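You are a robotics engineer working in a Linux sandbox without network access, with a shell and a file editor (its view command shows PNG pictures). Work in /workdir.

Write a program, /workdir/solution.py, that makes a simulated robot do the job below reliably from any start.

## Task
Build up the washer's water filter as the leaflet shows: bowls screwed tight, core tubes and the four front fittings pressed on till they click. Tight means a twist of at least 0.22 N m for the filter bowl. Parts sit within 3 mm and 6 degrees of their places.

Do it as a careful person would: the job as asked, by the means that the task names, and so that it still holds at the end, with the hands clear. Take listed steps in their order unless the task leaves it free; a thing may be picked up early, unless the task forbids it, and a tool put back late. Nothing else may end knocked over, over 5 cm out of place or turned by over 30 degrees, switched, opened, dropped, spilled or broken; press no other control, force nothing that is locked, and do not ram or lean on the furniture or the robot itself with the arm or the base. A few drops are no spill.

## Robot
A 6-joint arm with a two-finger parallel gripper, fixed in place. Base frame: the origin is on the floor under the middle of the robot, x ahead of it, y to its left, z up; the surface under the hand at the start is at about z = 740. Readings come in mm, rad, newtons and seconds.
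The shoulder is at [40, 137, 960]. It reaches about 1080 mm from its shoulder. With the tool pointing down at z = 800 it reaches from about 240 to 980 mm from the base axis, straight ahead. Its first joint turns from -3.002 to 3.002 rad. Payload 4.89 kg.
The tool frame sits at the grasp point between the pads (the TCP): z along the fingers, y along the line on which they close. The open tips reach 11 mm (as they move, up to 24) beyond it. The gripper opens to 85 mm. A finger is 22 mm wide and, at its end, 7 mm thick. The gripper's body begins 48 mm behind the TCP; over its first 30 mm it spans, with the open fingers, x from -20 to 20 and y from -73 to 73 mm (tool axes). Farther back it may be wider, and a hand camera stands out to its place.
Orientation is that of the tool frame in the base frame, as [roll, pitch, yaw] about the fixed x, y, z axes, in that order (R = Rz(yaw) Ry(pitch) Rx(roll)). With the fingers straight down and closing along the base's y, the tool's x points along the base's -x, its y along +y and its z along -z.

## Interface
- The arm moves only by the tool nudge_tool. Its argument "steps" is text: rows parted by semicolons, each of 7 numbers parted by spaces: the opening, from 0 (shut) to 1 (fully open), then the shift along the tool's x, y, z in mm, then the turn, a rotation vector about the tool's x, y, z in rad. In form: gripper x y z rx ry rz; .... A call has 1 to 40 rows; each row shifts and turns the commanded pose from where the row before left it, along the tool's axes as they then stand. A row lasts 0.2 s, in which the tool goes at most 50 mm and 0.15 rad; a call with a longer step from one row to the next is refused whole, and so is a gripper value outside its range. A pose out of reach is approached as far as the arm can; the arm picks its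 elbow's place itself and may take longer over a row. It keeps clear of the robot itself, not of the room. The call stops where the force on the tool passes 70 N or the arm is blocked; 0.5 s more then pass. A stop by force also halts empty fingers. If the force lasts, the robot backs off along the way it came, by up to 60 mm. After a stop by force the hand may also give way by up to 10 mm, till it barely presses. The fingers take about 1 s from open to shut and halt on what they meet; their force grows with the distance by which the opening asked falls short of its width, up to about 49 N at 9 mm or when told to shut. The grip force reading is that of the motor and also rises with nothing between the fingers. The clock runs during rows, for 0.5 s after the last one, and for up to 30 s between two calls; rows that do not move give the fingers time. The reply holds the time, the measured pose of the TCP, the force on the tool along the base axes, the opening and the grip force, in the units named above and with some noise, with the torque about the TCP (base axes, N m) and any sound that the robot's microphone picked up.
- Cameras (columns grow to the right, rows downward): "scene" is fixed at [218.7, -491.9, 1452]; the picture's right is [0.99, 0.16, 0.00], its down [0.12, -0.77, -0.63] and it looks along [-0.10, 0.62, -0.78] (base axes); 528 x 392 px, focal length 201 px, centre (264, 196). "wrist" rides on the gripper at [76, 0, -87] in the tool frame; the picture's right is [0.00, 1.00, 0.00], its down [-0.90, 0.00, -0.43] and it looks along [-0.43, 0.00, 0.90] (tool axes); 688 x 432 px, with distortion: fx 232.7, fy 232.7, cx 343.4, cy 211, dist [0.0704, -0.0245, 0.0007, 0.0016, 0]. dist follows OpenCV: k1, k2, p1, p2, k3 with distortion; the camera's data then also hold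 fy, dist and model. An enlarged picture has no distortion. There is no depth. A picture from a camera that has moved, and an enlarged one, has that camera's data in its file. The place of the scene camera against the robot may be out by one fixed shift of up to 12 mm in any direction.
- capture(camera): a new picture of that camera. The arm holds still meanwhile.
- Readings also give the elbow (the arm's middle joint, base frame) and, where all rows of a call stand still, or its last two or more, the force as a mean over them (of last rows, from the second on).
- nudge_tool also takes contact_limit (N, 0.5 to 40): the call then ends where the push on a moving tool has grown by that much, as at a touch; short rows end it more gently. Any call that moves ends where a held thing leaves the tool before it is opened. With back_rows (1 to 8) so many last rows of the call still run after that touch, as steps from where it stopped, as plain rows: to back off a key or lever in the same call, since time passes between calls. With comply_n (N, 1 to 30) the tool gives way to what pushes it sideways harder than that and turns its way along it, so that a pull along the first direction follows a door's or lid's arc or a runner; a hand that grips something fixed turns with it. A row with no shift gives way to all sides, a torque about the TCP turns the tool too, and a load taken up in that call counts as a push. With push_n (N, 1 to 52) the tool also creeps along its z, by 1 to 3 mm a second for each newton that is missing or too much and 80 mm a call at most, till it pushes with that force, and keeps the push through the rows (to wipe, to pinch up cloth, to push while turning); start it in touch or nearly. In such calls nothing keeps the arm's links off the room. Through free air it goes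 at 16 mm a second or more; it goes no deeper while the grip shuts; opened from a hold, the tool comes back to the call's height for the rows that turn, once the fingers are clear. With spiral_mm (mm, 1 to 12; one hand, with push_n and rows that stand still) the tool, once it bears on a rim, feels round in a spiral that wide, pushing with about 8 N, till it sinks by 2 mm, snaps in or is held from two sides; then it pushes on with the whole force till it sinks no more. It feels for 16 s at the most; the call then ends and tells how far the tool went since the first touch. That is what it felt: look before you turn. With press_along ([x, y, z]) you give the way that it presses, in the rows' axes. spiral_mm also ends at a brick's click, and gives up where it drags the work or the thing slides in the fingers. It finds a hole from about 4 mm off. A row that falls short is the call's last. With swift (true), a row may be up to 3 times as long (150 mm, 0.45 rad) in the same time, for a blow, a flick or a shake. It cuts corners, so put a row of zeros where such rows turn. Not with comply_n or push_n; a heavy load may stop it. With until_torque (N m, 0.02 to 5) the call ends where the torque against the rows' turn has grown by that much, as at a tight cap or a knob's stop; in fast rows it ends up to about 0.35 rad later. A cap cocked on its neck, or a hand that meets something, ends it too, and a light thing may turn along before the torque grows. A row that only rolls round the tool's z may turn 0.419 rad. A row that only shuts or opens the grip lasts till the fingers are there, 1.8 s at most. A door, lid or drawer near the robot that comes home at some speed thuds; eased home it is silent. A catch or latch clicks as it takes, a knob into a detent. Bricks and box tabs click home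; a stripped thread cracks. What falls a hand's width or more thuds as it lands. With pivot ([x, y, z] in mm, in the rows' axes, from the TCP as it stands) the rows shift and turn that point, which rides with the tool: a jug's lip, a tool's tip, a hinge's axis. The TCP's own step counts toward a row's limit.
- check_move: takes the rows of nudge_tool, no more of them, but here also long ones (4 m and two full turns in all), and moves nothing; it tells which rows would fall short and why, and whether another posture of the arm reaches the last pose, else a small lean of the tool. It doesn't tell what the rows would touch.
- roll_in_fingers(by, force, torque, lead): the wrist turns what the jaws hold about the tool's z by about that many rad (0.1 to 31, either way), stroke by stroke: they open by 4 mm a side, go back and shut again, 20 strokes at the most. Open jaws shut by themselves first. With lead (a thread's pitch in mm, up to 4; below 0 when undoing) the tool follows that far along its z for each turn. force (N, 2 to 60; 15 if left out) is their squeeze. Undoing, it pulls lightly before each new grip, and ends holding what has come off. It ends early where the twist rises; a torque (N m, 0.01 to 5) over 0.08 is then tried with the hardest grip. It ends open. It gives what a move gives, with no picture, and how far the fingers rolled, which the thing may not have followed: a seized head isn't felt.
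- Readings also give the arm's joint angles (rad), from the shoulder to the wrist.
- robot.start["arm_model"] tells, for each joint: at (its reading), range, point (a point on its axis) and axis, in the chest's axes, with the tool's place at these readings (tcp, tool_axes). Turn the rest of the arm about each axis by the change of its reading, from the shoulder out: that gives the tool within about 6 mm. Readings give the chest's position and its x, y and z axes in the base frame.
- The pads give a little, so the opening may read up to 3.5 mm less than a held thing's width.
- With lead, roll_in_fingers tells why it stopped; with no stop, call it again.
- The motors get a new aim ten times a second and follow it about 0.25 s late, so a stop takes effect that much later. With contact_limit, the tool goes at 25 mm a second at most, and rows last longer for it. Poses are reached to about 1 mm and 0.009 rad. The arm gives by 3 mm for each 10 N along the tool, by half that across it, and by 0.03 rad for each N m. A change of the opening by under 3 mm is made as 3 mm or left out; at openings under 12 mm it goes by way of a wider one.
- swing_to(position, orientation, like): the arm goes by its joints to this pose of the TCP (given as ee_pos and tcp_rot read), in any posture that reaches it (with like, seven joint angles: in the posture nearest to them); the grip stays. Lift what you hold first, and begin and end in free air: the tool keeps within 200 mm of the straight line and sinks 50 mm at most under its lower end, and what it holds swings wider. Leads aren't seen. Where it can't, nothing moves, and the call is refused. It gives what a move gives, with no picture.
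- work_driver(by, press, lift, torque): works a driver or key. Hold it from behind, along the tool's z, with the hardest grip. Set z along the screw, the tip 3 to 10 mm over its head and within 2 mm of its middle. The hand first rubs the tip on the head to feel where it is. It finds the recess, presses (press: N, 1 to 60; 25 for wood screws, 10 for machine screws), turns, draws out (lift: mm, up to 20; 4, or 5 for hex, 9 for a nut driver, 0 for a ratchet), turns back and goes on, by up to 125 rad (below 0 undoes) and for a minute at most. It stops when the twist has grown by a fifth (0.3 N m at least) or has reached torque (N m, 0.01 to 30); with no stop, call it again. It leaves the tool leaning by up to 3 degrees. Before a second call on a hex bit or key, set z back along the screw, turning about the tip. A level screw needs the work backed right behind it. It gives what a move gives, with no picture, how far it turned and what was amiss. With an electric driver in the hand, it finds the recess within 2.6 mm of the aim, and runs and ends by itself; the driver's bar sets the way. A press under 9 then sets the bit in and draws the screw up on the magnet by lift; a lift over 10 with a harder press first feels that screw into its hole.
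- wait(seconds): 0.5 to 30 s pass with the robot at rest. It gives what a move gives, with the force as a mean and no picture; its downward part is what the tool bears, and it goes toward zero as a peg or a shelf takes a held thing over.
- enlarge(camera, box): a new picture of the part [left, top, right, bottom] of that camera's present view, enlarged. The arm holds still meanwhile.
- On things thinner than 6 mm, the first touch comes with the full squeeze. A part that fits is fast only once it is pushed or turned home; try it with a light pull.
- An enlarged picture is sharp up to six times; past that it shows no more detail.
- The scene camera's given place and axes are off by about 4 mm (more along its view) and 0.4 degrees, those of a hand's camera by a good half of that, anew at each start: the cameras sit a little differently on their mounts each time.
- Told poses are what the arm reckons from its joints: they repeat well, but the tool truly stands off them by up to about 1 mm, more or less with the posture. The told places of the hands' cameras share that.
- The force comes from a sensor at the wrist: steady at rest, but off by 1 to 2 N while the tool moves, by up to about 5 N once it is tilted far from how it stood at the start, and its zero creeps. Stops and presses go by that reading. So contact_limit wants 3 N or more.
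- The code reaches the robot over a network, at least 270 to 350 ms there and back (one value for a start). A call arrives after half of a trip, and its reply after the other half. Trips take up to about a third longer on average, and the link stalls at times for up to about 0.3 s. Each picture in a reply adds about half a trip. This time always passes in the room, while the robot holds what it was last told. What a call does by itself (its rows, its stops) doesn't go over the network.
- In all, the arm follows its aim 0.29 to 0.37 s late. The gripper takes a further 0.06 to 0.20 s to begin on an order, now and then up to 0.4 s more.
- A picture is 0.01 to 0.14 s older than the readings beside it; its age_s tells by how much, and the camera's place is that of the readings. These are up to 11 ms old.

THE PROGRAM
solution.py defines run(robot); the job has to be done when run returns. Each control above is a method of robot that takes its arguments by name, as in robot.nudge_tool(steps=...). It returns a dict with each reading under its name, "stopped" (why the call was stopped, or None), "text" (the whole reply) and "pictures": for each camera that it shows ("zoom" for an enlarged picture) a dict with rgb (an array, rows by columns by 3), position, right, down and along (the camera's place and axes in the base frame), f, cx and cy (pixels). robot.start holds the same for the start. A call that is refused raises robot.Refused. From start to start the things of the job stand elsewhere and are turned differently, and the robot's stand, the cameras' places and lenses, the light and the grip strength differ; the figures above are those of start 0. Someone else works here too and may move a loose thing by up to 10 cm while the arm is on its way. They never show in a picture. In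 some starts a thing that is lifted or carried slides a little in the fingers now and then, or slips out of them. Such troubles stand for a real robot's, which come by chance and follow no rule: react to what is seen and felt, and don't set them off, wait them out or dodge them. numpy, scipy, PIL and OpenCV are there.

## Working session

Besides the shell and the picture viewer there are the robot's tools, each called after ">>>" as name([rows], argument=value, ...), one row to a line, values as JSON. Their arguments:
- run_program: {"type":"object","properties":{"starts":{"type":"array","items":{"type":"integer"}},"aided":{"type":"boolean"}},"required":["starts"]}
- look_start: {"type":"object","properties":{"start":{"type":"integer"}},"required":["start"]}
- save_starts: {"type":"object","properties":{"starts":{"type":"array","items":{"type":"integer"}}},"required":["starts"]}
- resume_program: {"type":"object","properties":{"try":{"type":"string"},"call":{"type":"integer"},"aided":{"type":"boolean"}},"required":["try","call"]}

Start 0 reads:
t: 0.0
ee_pos: [522.5, 202.7, 1037.9]
tcp_rot: [-3.14, 0.0, 3.142]
ft_force: [0.0, 0.0, 0.0]
wrist_torque: [0.0, 0.0, 0.0]
opening: 85.0
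grasp_force: 0.1
joint angles: [0.145, 0.023, 0.0, 1.82, 1.841, 1.573, 0.145]
elbow: [67.9, 7.9, 1385.0]
chest position: [0.0, 0.1, 960.1]
chest axes: [[1.0, 0.0, 0.0], [0.0, 1.0, 0.0], [0.0, 0.0, 1.0]]
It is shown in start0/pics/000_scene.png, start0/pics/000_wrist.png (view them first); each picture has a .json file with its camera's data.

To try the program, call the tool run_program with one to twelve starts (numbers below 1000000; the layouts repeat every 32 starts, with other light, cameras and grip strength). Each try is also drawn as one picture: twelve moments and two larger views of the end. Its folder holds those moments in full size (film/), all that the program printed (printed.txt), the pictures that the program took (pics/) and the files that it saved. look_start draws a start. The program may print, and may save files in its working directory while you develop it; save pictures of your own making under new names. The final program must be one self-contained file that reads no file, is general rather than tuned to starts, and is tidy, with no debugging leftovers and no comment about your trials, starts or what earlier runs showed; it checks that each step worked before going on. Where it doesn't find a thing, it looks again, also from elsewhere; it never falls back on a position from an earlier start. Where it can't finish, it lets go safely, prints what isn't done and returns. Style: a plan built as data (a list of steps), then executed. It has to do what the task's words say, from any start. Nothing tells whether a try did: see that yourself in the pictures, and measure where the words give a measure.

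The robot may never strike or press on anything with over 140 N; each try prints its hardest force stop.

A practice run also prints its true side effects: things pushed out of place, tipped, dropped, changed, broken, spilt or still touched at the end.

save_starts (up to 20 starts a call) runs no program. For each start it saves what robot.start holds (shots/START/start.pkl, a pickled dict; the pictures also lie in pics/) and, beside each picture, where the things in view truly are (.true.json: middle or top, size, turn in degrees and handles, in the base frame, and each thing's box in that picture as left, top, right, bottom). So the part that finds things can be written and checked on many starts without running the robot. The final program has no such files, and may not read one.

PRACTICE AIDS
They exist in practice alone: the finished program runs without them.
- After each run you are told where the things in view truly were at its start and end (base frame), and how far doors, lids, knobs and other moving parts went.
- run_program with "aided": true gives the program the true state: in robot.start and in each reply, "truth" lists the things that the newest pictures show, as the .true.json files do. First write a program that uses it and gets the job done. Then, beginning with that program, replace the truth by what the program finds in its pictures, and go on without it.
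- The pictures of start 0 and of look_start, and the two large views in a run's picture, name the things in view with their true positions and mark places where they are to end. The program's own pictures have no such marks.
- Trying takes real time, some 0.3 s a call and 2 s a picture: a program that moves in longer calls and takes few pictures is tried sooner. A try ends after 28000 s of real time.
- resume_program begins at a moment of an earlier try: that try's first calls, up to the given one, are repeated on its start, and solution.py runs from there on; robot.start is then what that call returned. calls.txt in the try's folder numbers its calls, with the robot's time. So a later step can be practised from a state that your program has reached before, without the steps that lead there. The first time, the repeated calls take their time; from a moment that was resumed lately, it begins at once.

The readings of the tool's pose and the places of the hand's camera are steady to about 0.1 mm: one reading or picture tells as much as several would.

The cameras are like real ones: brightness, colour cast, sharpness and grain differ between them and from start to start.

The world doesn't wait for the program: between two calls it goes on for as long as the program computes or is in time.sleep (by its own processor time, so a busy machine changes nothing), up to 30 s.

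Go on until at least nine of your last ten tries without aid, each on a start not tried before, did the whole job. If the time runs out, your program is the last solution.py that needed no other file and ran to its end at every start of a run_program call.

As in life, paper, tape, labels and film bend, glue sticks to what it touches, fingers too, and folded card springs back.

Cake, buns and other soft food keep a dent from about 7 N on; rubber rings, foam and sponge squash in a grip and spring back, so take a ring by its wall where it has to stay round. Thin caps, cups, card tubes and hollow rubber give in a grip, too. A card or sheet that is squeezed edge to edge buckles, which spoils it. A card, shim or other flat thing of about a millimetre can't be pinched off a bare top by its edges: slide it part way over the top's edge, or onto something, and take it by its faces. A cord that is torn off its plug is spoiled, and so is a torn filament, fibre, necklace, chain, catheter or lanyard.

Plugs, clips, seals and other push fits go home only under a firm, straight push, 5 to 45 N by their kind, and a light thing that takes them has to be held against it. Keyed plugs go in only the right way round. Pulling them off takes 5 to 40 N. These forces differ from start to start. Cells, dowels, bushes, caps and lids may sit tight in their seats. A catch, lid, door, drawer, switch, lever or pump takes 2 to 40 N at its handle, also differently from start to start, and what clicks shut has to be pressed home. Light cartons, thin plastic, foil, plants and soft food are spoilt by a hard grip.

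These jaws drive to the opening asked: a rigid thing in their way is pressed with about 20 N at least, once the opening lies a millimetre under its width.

```bash
cd /workdir; ls -laR . | head -50; cat start0/pics/*.json; nproc; free -g; python3 -c "import cv2, scipy, numpy; print(cv2.__version__, scipy.__version__, numpy.__version__)"; python3 --version
```

```text
.:
total 16
drwxr-xr-x  4 agent agent 4096 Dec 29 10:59 .
drwxr-xr-x 22 root  root  4096 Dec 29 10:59 ..
drwxr-xr-x  2 agent agent 4096 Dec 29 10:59 pics
drwxr-xr-x  3 agent agent 4096 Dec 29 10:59 start0

./pics:
total 8
drwxr-xr-x 2 agent agent 4096 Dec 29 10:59 .
drwxr-xr-x 4 agent agent 4096 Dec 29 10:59 ..

./start0:
total 12
drwxr-xr-x 3 agent agent 4096 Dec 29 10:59 .
drwxr-xr-x 4 agent agent 4096 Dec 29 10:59 ..
drwxr-xr-x 2 agent agent 4096 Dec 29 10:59 pics

./start0/pics:
total 860
drwxr-xr-x 2 agent agent   4096 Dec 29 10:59 .
drwxr-xr-x 3 agent agent   4096 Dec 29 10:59 ..
-rw-r--r-- 1 agent agent    196 Jan  1  1970 000_scene.json
-rw-r--r-- 1 agent agent 389186 Jan  1  1970 000_scene.png
-rw-r--r-- 1 agent agent    273 Jan  1  1970 000_wrist.json
-rw-r--r-- 1 agent agent 468745 Jan  1  1970 000_wrist.png
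{"position": [218.7, -491.9, 1452.0], "right": [0.9878, 0.1556, 0.0], "down": [0.1214, -0.7708, -0.6254], "along": [-0.0973, 0.6178, -0.7803], "f": 201.0, "cx": 264.0, "cy": 196.0, "age_s": 0.059}{"position": [447.4, 202.4, 1125.4], "right": [-0.0032, 1.0, -0.0039], "down": [0.9029, 0.0047, 0.4298], "along": [0.4299, -0.0022, -0.9029], "f": 232.7, "cx": 343.4, "cy": 211.0, "fy": 232.7, "dist": [0.0704, -0.0245, 0.0007, 0.0016, 0], "model": "radial", "age_s": 0.048}2
               total        used        free      shared  buff/cache   available
Mem:               3           0           3           0           0           3
Swap:              0           0           0
4.12.0 1.16.1 2.3.5
Python 3.13.15
```

View /workdir/start0/pics/000_scene.png

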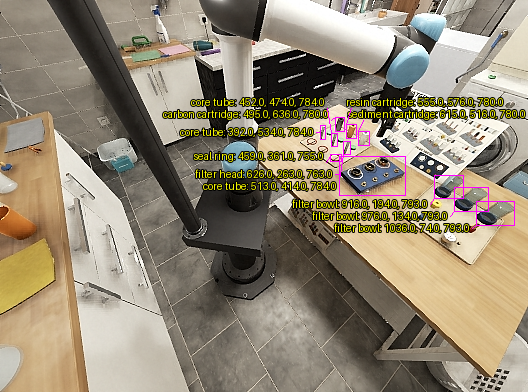

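View /workdir/start0/pics/000_wrist.png

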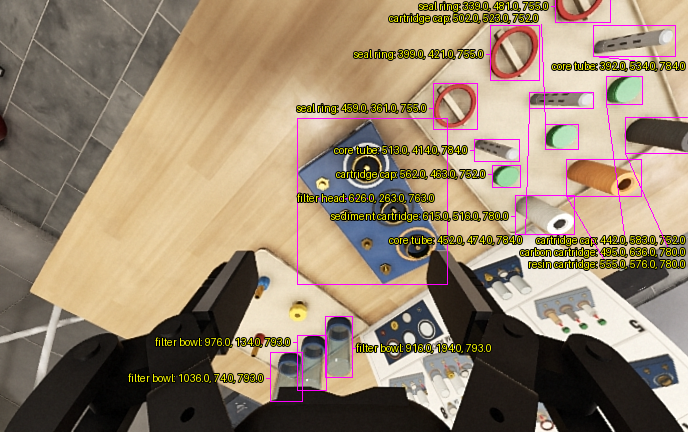

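>>> save_starts(starts=[0,1,2,3,4,5,6,7,8,9,10,11,12,13,14,15,16,17,18,19])

```text
shots/0: start.pkl, pics/000_scene.true.json, pics/000_wrist.true.json
shots/1: start.pkl, pics/000_scene.true.json, pics/000_wrist.true.json
shots/2: start.pkl, pics/000_scene.true.json, pics/000_wrist.true.json
shots/3: start.pkl, pics/000_scene.true.json, pics/000_wrist.true.json
shots/4: start.pkl, pics/000_scene.true.json, pics/000_wrist.true.json
shots/5: start.pkl, pics/000_scene.true.json, pics/000_wrist.true.json
shots/6: start.pkl, pics/000_scene.true.json, pics/000_wrist.true.json
shots/7: start.pkl, pics/000_scene.true.json, pics/000_wrist.true.json
shots/8: start.pkl, pics/000_scene.true.json, pics/000_wrist.true.json
shots/9: start.pkl, pics/000_scene.true.json, pics/000_wrist.true.json
shots/10: start.pkl, pics/000_scene.true.json, pics/000_wrist.true.json
shots/11: start.pkl, pics/000_scene.true.json, pics/000_wrist.true.json
shots/12: start.pkl, pics/000_scene.true.json, pics/000_wrist.true.json
shots/13: start.pkl, pics/000_scene.true.json, pics/000_wrist.true.json
shots/14: start.pkl, pics/000_scene.true.json, pics/000_wrist.true.json
shots/15: start.pkl, pics/000_scene.true.json, pics/000_wrist.true.json
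shots/16: start.pkl, pics/000_scene.true.json, pics/000_wrist.true.json
shots/17: start.pkl, pics/000_scene.true.json, pics/000_wrist.true.json
shots/18: start.pkl, pics/000_scene.true.json, pics/000_wrist.true.json
shots/19: start.pkl, pics/000_scene.true.json, pics/000_wrist.true.json
```

>>> look_start(start=1)

```text
t: 0.0
ee_pos: [522.8, 202.3, 1008.8]
tcp_rot: [3.142, 0.0, -3.141]
ft_force: [0.0, 0.0, 0.0]
wrist_torque: [0.0, 0.0, 0.0]
opening: 85.1
grasp_force: 0.0
joint angles: [0.143, 0.044, 0.0, 1.876, 1.92, 1.571, 0.143]
elbow: [77.2, 10.0, 1385.0]
chest position: [-0.1, 0.0, 959.9]
chest axes: [[1.0, 0.0, 0.0], [0.0, 1.0, 0.0], [0.0, 0.0, 1.0]]
pictures: runs/002_start1/pics/000_scene.png, runs/002_start1/pics/000_wrist.png
```

```bash
cd /workdir; ls -R shots/0 runs; cat shots/0/pics/000_scene.true.json; echo; cat shots/0/pics/000_wrist.true.json; python3 -c "
import pickle
d=pickle.load(open('shots/0/start.pkl','rb'))
for k,v in d.items():
    if k=='pictures':
        for c,p in v.items(): print(c,{a:(b if a!='rgb' else b.shape) for a,b in p.items()})
    else: print(k,repr(v))
"
```

```text
runs:
002_start1

runs/002_start1:
pics

runs/002_start1/pics:
000_scene.json
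000_scene.png
000_wrist.json
000_wrist.png

shots/0:
pics
start.pkl

shots/0/pics:
000_scene.json
000_scene.png
000_scene.true.json
000_wrist.json
000_wrist.png
000_wrist.true.json
{"time_s": 0.0, "things": [{"name": "filter head", "centre": [626.0, 263.0, 763.0], "size": [274.0, 139.0, 46.0], "yaw": 34.0, "tilt": 0, "foot_top_z": [740.0, 786.0], "box": [339, 156, 405, 195]}, {"name": "seal ring", "centre": [339.0, 481.0, 755.0], "size": [56.0, 56.0, 4.0], "yaw": -45.0, "tilt": 0, "foot_top_z": [753.0, 757.0]}, {"name": "sediment cartridge", "centre": [615.0, 516.0, 780.0], "size": [34.0, 34.0, 70.0], "yaw": -45.0, "tilt": 0, "foot_top_z": [745.0, 815.0], "box": [358, 131, 369, 145]}, {"name": "cartridge cap", "centre": [442.0, 583.0, 752.0], "size": [33.0, 33.0, 14.0], "yaw": -45.0, "tilt": 0, "foot_top_z": [745.0, 758.0]}, {"name": "seal ring", "centre": [399.0, 421.0, 755.0], "size": [56.0, 56.0, 4.0], "yaw": -45.0, "tilt": 0, "foot_top_z": [753.0, 757.0]}, {"name": "carbon cartridge", "centre": [495.0, 636.0, 780.0], "size": [34.0, 34.0, 70.0], "yaw": -45.0, "tilt": 0, "foot_top_z": [745.0, 815.0], "box": [335, 117, 344, 131]}, {"name": "cartridge cap", "centre": [502.0, 523.0, 752.0], "size": [33.0, 33.0, 14.0], "yaw": -45.0, "tilt": 0, "foot_top_z": [745.0, 758.0]}, {"name": "seal ring", "centre": [459.0, 361.0, 755.0], "size": [56.0, 56.0, 4.0], "yaw": -45.0, "tilt": 0, "foot_top_z": [753.0, 757.0], "box": [330, 154, 341, 161]}, {"name": "resin cartridge", "centre": [555.0, 576.0, 780.0], "size": [34.0, 34.0, 70.0], "yaw": -45.0, "tilt": 0, "foot_top_z": [745.0, 815.0], "box": [346, 124, 356, 138]}, {"name": "cartridge cap", "centre": [562.0, 463.0, 752.0], "size": [33.0, 33.0, 14.0], "yaw": -45.0, "tilt": 0, "foot_top_z": [745.0, 758.0]}, {"name": "core tube", "centre":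 [392.0, 534.0, 784.0], "size": [15.0, 15.0, 79.0], "yaw": -45.0, "tilt": 0, "foot_top_z": [745.0, 824.0], "box": [320, 125, 325, 139]}, {"name": "filter bowl", "centre": [916.0, 194.0, 793.0], "size": [56.0, 56.0, 97.0], "yaw": -45.0, "tilt": 0, "foot_top_z": [745.0, 842.0], "box": [434, 175, 463, 198]}, {"name": "core tube", "centre": [452.0, 474.0, 784.0], "size": [15.0, 15.0, 79.0], "yaw": -45.0, "tilt": 0, "foot_top_z": [745.0, 824.0], "box": [331, 133, 337, 146]}, {"name": "filter bowl", "centre": [976.0, 134.0, 793.0], "size": [56.0, 56.0, 97.0], "yaw": -45.0, "tilt": 0, "foot_top_z": [745.0, 842.0], "box": [454, 187, 488, 211]}, {"name": "core tube", "centre": [513.0, 414.0, 784.0], "size": [15.0, 15.0, 79.0], "yaw": -45.0, "tilt": 0, "foot_top_z": [745.0, 824.0], "box": [343, 141, 350, 154]}, {"name": "filter bowl", "centre": [1036.0, 74.0, 793.0], "size": [56.0, 56.0, 97.0], "yaw": -45.0, "tilt": 0, "foot_top_z": [745.0, 842.0], "box": [476, 201, 513, 225]}]}
{"time_s": 0.0, "things": [{"name": "filter head", "centre": [626.0, 263.0, 763.0], "size": [274.0, 139.0, 46.0], "yaw": 34.0, "tilt": 0, "foot_top_z": [740.0, 786.0], "box": [297, 118, 447, 284]}, {"name": "seal ring", "centre": [339.0, 481.0, 755.0], "size": [56.0, 56.0, 4.0], "yaw": -45.0, "tilt": 0, "foot_top_z": [753.0, 757.0], "box": [555, -40, 610, 22]}, {"name": "sediment cartridge", "centre": [615.0, 516.0, 780.0], "size": [34.0, 34.0, 70.0], "yaw": -45.0, "tilt": 0, "foot_top_z": [745.0, 815.0], "box": [515, 195, 574, 234]}, {"name": "cartridge cap", "centre": [442.0, 583.0, 752.0], "size": [33.0, 33.0, 14.0], "yaw": -45.0, "tilt": 0, "foot_top_z": [745.0, 758.0], "box": [606, 76, 642, 104]}, {"name": "seal ring", "centre": [399.0, 421.0, 755.0], "size": [56.0, 56.0, 4.0], "yaw": -45.0, "tilt": 0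, "foot_top_z": [753.0, 757.0], "box": [490, 25, 539, 80]}, {"name": "carbon cartridge", "centre": [495.0, 636.0, 780.0], "size": [34.0, 34.0, 70.0], "yaw": -45.0, "tilt": 0, "foot_top_z": [745.0, 815.0], "box": [625, 117, 710, 153]}, {"name": "cartridge cap", "centre": [502.0, 523.0, 752.0], "size": [33.0, 33.0, 14.0], "yaw": -45.0, "tilt": 0, "foot_top_z": [745.0, 758.0], "box": [545, 124, 578, 149]}, {"name": "seal ring", "centre": [459.0, 361.0, 755.0], "size": [56.0, 56.0, 4.0], "yaw": -45.0, "tilt": 0, "foot_top_z": [753.0, 757.0], "box": [433, 83, 477, 129]}, {"name": "resin cartridge", "centre": [555.0, 576.0, 780.0], "size": [34.0, 34.0, 70.0], "yaw": -45.0, "tilt": 0, "foot_top_z": [745.0, 815.0], "box": [566, 159, 641, 196]}, {"name": "cartridge cap", "centre": [562.0, 463.0, 752.0], "size": [33.0, 33.0, 14.0], "yaw": -45.0, "tilt": 0, "foot_top_z": [745.0, 758.0], "box": [492, 165, 520, 187]}, {"name": "core tube", "centre": [392.0, 534.0, 784.0], "size": [15.0, 15.0, 79.0], "yaw": -45.0, "tilt": 0, "foot_top_z": [745.0, 824.0], "box": [593, 25, 675, 56]}, {"name": "filter bowl", "centre": [916.0, 194.0, 793.0], "size": [56.0, 56.0, 97.0], "yaw": -45.0, "tilt": 0, "foot_top_z": [745.0, 842.0], "box": [325, 316, 352, 377]}, {"name": "core tube", "centre": [452.0, 474.0, 784.0], "size": [15.0, 15.0, 79.0], "yaw": -45.0, "tilt": 0, "foot_top_z": [745.0, 824.0], "box": [529, 92, 593, 108]}, {"name": "filter bowl", "centre": [976.0, 134.0, 793.0], "size": [56.0, 56.0, 97.0], "yaw": -45.0, "tilt": 0, "foot_top_z": [745.0, 842.0], "box": [297, 335, 326, 389]}, {"name": "core tube", "centre": [513.0, 414.0, 784.0], "size": [15.0, 15.0, 79.0], "yaw": -45.0, "tilt": 0, "foot_top_z": [745.0, 824.0], "box": [474, 139, 519, 161]}, {"name": "filter bowl", "centre": [1036.0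, 74.0, 793.0], "size": [56.0, 56.0, 97.0], "yaw": -45.0, "tilt": 0, "foot_top_z": [745.0, 842.0], "box": [270, 352, 302, 401]}]}stopped None
text 't: 0.0\nee_pos: [522.5, 202.7, 1037.9]\ntcp_rot: [-3.14, 0.0, 3.142]\nft_force: [0.0, 0.0, 0.0]\nwrist_torque: [0.0, 0.0, 0.0]\nopening: 85.0\ngrasp_force: 0.1\njoint angles: [0.145, 0.023, 0.0, 1.82, 1.841, 1.573, 0.145]\nelbow: [67.9, 7.9, 1385.0]\nchest position: [0.0, 0.1, 960.1]\nchest axes: [[1.0, 0.0, 0.0], [0.0, 1.0, 0.0], [0.0, 0.0, 1.0]]'
t 0.0
ee_pos [522.5, 202.7, 1037.9]
tcp_rot [-3.14, 0.0, 3.142]
ft_force [0.0, 0.0, 0.0]
wrist_torque [0.0, 0.0, 0.0]
opening 85.0
grasp_force 0.1
joint angles [0.145, 0.023, 0.0, 1.82, 1.841, 1.573, 0.145]
elbow [67.9, 7.9, 1385.0]
chest position [0.0, 0.1, 960.1]
chest axes [[1.0, 0.0, 0.0], [0.0, 1.0, 0.0], [0.0, 0.0, 1.0]]
scene {'position': array([ 218.7, -491.9, 1452. ]), 'right': array([0.9878, 0.1556, 0.    ]), 'down': array([ 0.1214, -0.7708, -0.6254]), 'along': array([-0.0973,  0.6178, -0.7803]), 'f': 201.0, 'cx': 264.0, 'cy': 196.0, 'age_s': 0.059, 'rgb': (392, 528, 3)}
wrist {'position': array([ 447.4,  202.4, 1125.4]), 'right': array([-0.0032,  1.    , -0.0039]), 'down': array([0.9029, 0.0047, 0.4298]), 'along': array([ 0.4299, -0.0022, -0.9029]), 'f': 232.7, 'cx': 343.4, 'cy': 211.0, 'fy': 232.7, 'dist': array([ 0.0704, -0.0245,  0.0007,  0.0016,  0.    ]), 'model': 'radial', 'age_s': 0.048, 'rgb': (432, 688, 3)}
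arm_model {'at': [0.14573, 0.02234, 0.0, 1.81951, 1.84097, 1.57324, 0.14504], 'range': [[-2.96706, 2.96706], [-1.65806, 1.95477], [0.0, 0.0], [0.03491, 2.86234], [-1.15192, 4.76475], [-2.96706, 2.96706], [-3.05433, 3.05433]], 'point': [[60.0, 0.0, 0.0], [40.0, 136.5, 0.0], [40.0, 136.5, 0.0], [68.4, 8.3, 424.9], [442.1, 63.1, 319.9], [423.6, 188.8, 319.9], [522.5, 203.0, 219.8]], 'axis': [[0.0, 0.0, 1.0], [-0.1451, 0.9894, 0.0], [0.0, 0.0, 0.0], [-0.1451, 0.9894, 0.0], [0.1451, -0.9894, 0.0], [-0.9894, -0.1451, 0.0009], [-0.0005, -0.0025, -1.0]], 'slides': [False, False, False, False, False, False, False], 'tcp': [522.5, 202.7, 77.8], 'tool_axes': [[-1.0, -0.0006, 0.0005], [-0.0006, 1.0, -0.0025], [-0.0005, -0.0025, -1.0]]}
```

View /workdir/runs/002_start1/pics/000_scene.png

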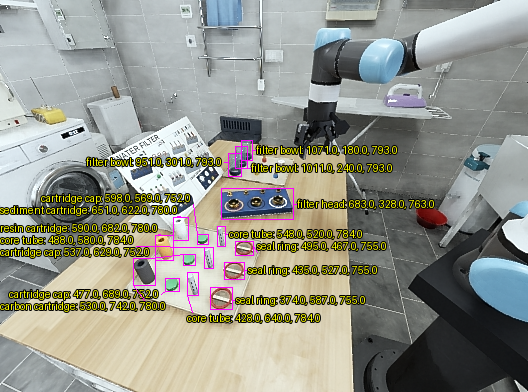

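View /workdir/runs/002_start1/pics/000_wrist.png

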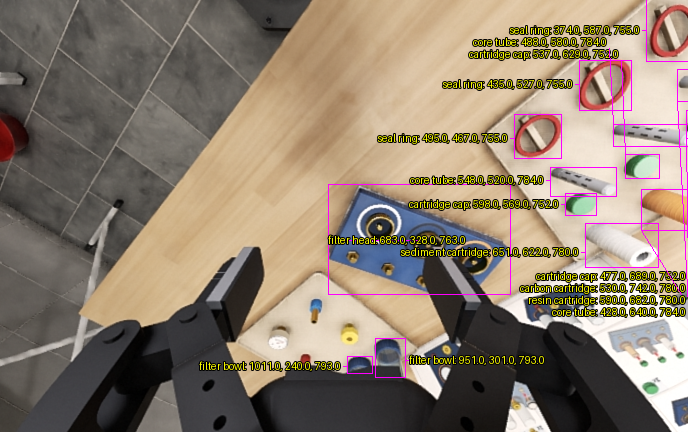

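>>> save_starts(starts=[20,21,22,23,24,25,26,27,28,29,30,31])

```text
shots/20: start.pkl, pics/000_scene.true.json, pics/000_wrist.true.json
shots/21: start.pkl, pics/000_scene.true.json, pics/000_wrist.true.json
shots/22: start.pkl, pics/000_scene.true.json, pics/000_wrist.true.json
shots/23: start.pkl, pics/000_scene.true.json, pics/000_wrist.true.json
shots/24: start.pkl, pics/000_scene.true.json, pics/000_wrist.true.json
shots/25: start.pkl, pics/000_scene.true.json, pics/000_wrist.true.json
shots/26: start.pkl, pics/000_scene.true.json, pics/000_wrist.true.json
shots/27: start.pkl, pics/000_scene.true.json, pics/000_wrist.true.json
shots/28: start.pkl, pics/000_scene.true.json, pics/000_wrist.true.json
shots/29: start.pkl, pics/000_scene.true.json, pics/000_wrist.true.json
shots/30: start.pkl, pics/000_scene.true.json, pics/000_wrist.true.json
shots/31: start.pkl, pics/000_scene.true.json, pics/000_wrist.true.json
```

```bash
cd /workdir; cat > /tmp/mont.py <<'E'
import pickle, numpy as np, cv2, json
for cam in ['scene','wrist']:
  for g in range(4):
    ims=[]
    for s in range(g*8,g*8+8):
        d=pickle.load(open(f'shots/{s}/start.pkl','rb'))
        im=d['pictures'][cam]['rgb'].copy()
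        cv2.putText(im,str(s),(5,25),0,1,(255,255,0),2)
        ims.append(im)
    ims.append(ims[0]*0)
    M=np.vstack([np.hstack(ims[i*3:i*3+3]) for i in range(3)])
    cv2.imwrite(f'/tmp/m_{cam}{g}.png',M[...,::-1])
for s in range(32):
    d=pickle.load(open(f'shots/{s}/start.pkl','rb'))
    T={}
    for cam in ['scene','wrist']:
        for t in json.load(open(f'shots/{s}/pics/000_{cam}.true.json'))['things']:
            T[(t['name'],tuple(t['centre']))]=t
    print(s,d['ee_pos'],d['tcp_rot'],d['chest position'],d['pictures']['scene']['position'],d['pictures']['scene']['f'],d['pictures']['wrist']['f'])
    for k,t in sorted(T.items()):
        print('    ',t['name'],t['centre'],t['size'],t['yaw'],t['foot_top_z'])
E
python3 /tmp/mont.py > /tmp/all.txt; grep -E "^[0-9]|head" /tmp/all.txt; cut -c1-25 /tmp/all.txt | grep -v "^[0-9]" | sed 's/\[.*//' | sort | uniq -c
```

```text
0 [522.5, 202.7, 1037.9] [-3.14, 0.0, 3.142] [0.0, 0.1, 960.1] [ 218.7 -491.9 1452. ] 201.0 232.7
     filter head [626.0, 263.0, 763.0] [274.0, 139.0, 46.0] 34.0 [740.0, 786.0]
1 [522.8, 202.3, 1008.8] [3.142, 0.0, -3.141] [-0.1, 0.0, 959.9] [  59.4  644.7 1294.6] 220.8 232.7
     filter head [683.0, 328.0, 763.0] [274.0, 139.0, 46.0] 68.0 [740.0, 786.0]
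2 [439.3, 415.5, 1056.6] [-3.142, 0.0, 3.142] [0.0, 0.1, 960.0] [ 230.4 -492.7 1458.7] 215.3 232.7
     filter head [668.0, 180.0, 763.0] [274.0, 139.0, 46.0] -146.0 [740.0, 786.0]
3 [538.4, 155.4, 1089.1] [-3.141, 0.0, -3.142] [0.0, -0.0, 960.0] [  58.8  642.8 1295.6] 247.9 232.7
     filter head [758.0, 188.0, 763.0] [274.0, 139.0, 46.0] -47.0 [740.0, 786.0]
4 [310.6, 317.3, 1038.2] [-3.141, 0.0, 3.14] [-0.1, 0.0, 960.1] [ 400.7 -489.8 1454. ] 265.8 232.7
     filter head [711.0, 161.0, 763.0] [274.0, 139.0, 46.0] 46.0 [740.0, 786.0]
5 [431.3, 258.1, 1022.8] [-3.141, 0.0, -3.142] [0.0, 0.0, 960.1] [1258.5 -815.  1380.3] 538.5 232.7
     filter head [722.0, 377.0, 763.0] [274.0, 139.0, 46.0] -45.0 [740.0, 786.0]
6 [90.7, 498.8, 1056.2] [-3.142, 0.0, 3.141] [-0.1, -0.0, 959.9] [ 225.7 -488.8 1298.5] 266.5 232.7
     filter head [639.0, 284.0, 763.0] [274.0, 139.0, 46.0] -131.0 [740.0, 786.0]
7 [560.6, 11.7, 1018.9] [-3.141, 0.0, 3.14] [0.0, 0.0, 959.9] [  60.1  496.  1294.8] 217.3 232.7
     filter head [673.0, 318.0, 763.0] [274.0, 139.0, 46.0] 28.0 [740.0, 786.0]
8 [510.7, 231.5, 1007.5] [-3.142, 0.0, -3.141] [0.1, 0.1, 959.9] [  58.8  495.6 1293.5] 228.1 232.7
     filter head [698.0, 311.0, 763.0] [274.0, 139.0, 46.0] -154.0 [740.0, 786.0]
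9 [293.2, 492.5, 1070.5] [-3.142, 0.0, -3.14] [0.0, 0.0, 959.9] [ 223.3 -638.6 1456.5] 269.0 232.7
     filter head [740.0, 331.0, 763.0] [274.0, 139.0, 46.0] -155.0 [740.0, 786.0]
10 [553.0, 143.3, 1046.6] [-3.14, -0.002, 3.141] [-0.1, 0.1, 959.8] [ 229.5 -641.2 1459.8] 224.0 232.7
     filter head [700.0, 304.0, 763.0] [274.0, 139.0, 46.0] -143.0 [740.0, 786.0]
11 [457.5, 401.2, 1086.5] [3.142, 0.0, -3.141] [0.1, -0.2, 960.1] [ 223.7 -639.3 1295.6] 268.1 232.7
     filter head [667.0, 343.0, 763.0] [274.0, 139.0, 46.0] -103.0 [740.0, 786.0]
12 [552.3, 95.5, 1092.5] [3.142, 0.0, -3.141] [-0.0, -0.1, 960.0] [  59.8  494.4 1295.5] 259.3 232.7
     filter head [717.0, 176.0, 763.0] [274.0, 139.0, 46.0] 4.0 [740.0, 786.0]
13 [560.1, -11.9, 1031.2] [3.141, 0.0, 3.141] [0.0, 0.0, 960.0] [  58.6  499.1 1452.3] 236.2 232.7
     filter head [739.0, 330.0, 763.0] [274.0, 139.0, 46.0] -162.0 [740.0, 786.0]
14 [560.3, -19.9, 1032.6] [-3.141, 0.0, -3.142] [-0.1, -0.0, 960.0] [ 226.7  498.1 1451.2] 206.8 232.7
     filter head [594.0, 365.0, 763.0] [274.0, 139.0, 46.0] 43.0 [740.0, 786.0]
15 [524.3, 303.9, 1094.6] [3.141, 0.0, -3.14] [0.0, -0.1, 959.9] [ 222.5 -491.  1453. ] 212.2 232.7
     filter head [678.0, 332.0, 763.0] [274.0, 139.0, 46.0] 54.0 [740.0, 786.0]
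16 [618.9, -51.9, 1075.9] [-3.141, 0.002, -3.14] [-0.1, 0.2, 959.9] [ 402.9 -487.9 1298.1] 202.3 232.7
     filter head [733.0, 177.0, 763.0] [274.0, 139.0, 46.0] 34.0 [740.0, 786.0]
17 [167.3, 505.4, 1048.5] [3.138, 0.004, 3.14] [0.2, 0.1, 960.0] [ 222.9 -491.  1453.1] 270.1 232.7
     filter head [698.0, 286.0, 763.0] [274.0, 139.0, 46.0] -156.0 [740.0, 786.0]
18 [408.8, 214.4, 1089.0] [3.142, 0.002, -3.141] [0.1, 0.0, 960.1] [  56.5  497.8 1451. ] 232.6 232.7
     filter head [628.0, 359.0, 763.0] [274.0, 139.0, 46.0] -148.0 [740.0, 786.0]
19 [295.9, 523.5, 1007.4] [3.14, 0.002, 3.141] [0.1, 0.1, 960.0] [ 400.3 -490.9 1452.8] 257.3 232.7
     filter head [707.0, 215.0, 763.0] [274.0, 139.0, 46.0] -120.0 [740.0, 786.0]
20 [525.6, 195.0, 1028.4] [3.142, 0.0, -3.141] [0.2, 0.1, 959.8] [1231.2 -909.5 1081.7] 538.5 232.7
     filter head [588.0, 329.0, 763.0] [274.0, 139.0, 46.0] -31.0 [740.0, 786.0]
21 [268.3, 378.4, 1079.5] [-3.141, 0.0, 3.141] [-0.0, -0.0, 959.9] [ 399.7 -490.7 1452.9] 246.8 232.7
     filter head [596.0, 262.0, 763.0] [274.0, 139.0, 46.0] -107.0 [740.0, 786.0]
22 [570.4, 18.4, 1015.9] [3.141, 0.0, -3.141] [0.1, 0.2, 960.0] [  58.9  493.7 1294.9] 210.4 232.7
     filter head [732.0, 339.0, 763.0] [274.0, 139.0, 46.0] -43.0 [740.0, 786.0]
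23 [574.8, 29.6, 1048.7] [-3.142, 0.0, -3.14] [-0.1, 0.0, 960.0] [1280.5 -922.  1153.5] 538.5 232.7
     filter head [647.0, 359.0, 763.0] [274.0, 139.0, 46.0] -128.0 [740.0, 786.0]
24 [281.2, 568.0, 1067.5] [-3.141, 0.0, -3.142] [0.1, 0.3, 959.9] [ 224.8 -639.4 1455.9] 205.5 232.7
     filter head [646.0, 235.0, 763.0] [274.0, 139.0, 46.0] -37.0 [740.0, 786.0]
25 [396.6, 177.6, 1053.7] [-3.142, 0.0, -3.142] [-0.1, 0.0, 959.9] [ 227.7  498.6 1291.7] 201.7 232.7
     filter head [643.0, 372.0, 763.0] [274.0, 139.0, 46.0] 175.0 [740.0, 786.0]
26 [113.3, 420.8, 1060.0] [3.142, 0.0, 3.142] [-0.2, 0.1, 959.8] [ 227.  -489.  1459.7] 202.7 232.7
     filter head [692.0, 364.0, 763.0] [274.0, 139.0, 46.0] 51.0 [740.0, 786.0]
27 [364.7, 325.8, 1056.6] [3.142, 0.0, -3.141] [0.3, -0.1, 960.2] [1161.4 -826.5 1320. ] 538.5 232.7
     filter head [624.0, 342.0, 763.0] [274.0, 139.0, 46.0] 41.0 [740.0, 786.0]
28 [621.8, -34.6, 1077.1] [-3.141, 0.0, 3.142] [0.3, 0.1, 960.2] [ 229.5  498.6 1293.3] 218.6 232.7
     filter head [724.0, 261.0, 763.0] [274.0, 139.0, 46.0] 49.0 [740.0, 786.0]
29 [552.1, 94.9, 1043.2] [3.141, 0.0, -3.14] [0.0, -0.1, 959.9] [ 226.2 -640.8 1455.2] 259.0 232.7
     filter head [693.0, 302.0, 763.0] [274.0, 139.0, 46.0] -113.0 [740.0, 786.0]
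30 [556.8, -65.7, 1096.3] [-3.142, 0.0, -3.142] [-0.0, -0.0, 959.9] [ 222.6  493.1 1451.3] 205.4 232.7
     filter head [764.0, 243.0, 763.0] [274.0, 139.0, 46.0] -130.0 [740.0, 786.0]
31 [514.9, 371.7, 1092.7] [3.142, 0.0, -3.14] [-0.0, 0.0, 960.0] [ 404.4 -487.9 1299.4] 241.3 232.7
     filter head [634.0, 366.0, 763.0] [274.0, 139.0, 46.0] 170.0 [740.0, 786.0]
     32      carbon cartridge 
     95      cartridge cap 
     96      core tube 
     96      filter bowl 
     32      filter head 
      1      inlet hose tail 
     32      resin cartridge 
     96      seal ring 
     32      sediment cartridge 
```

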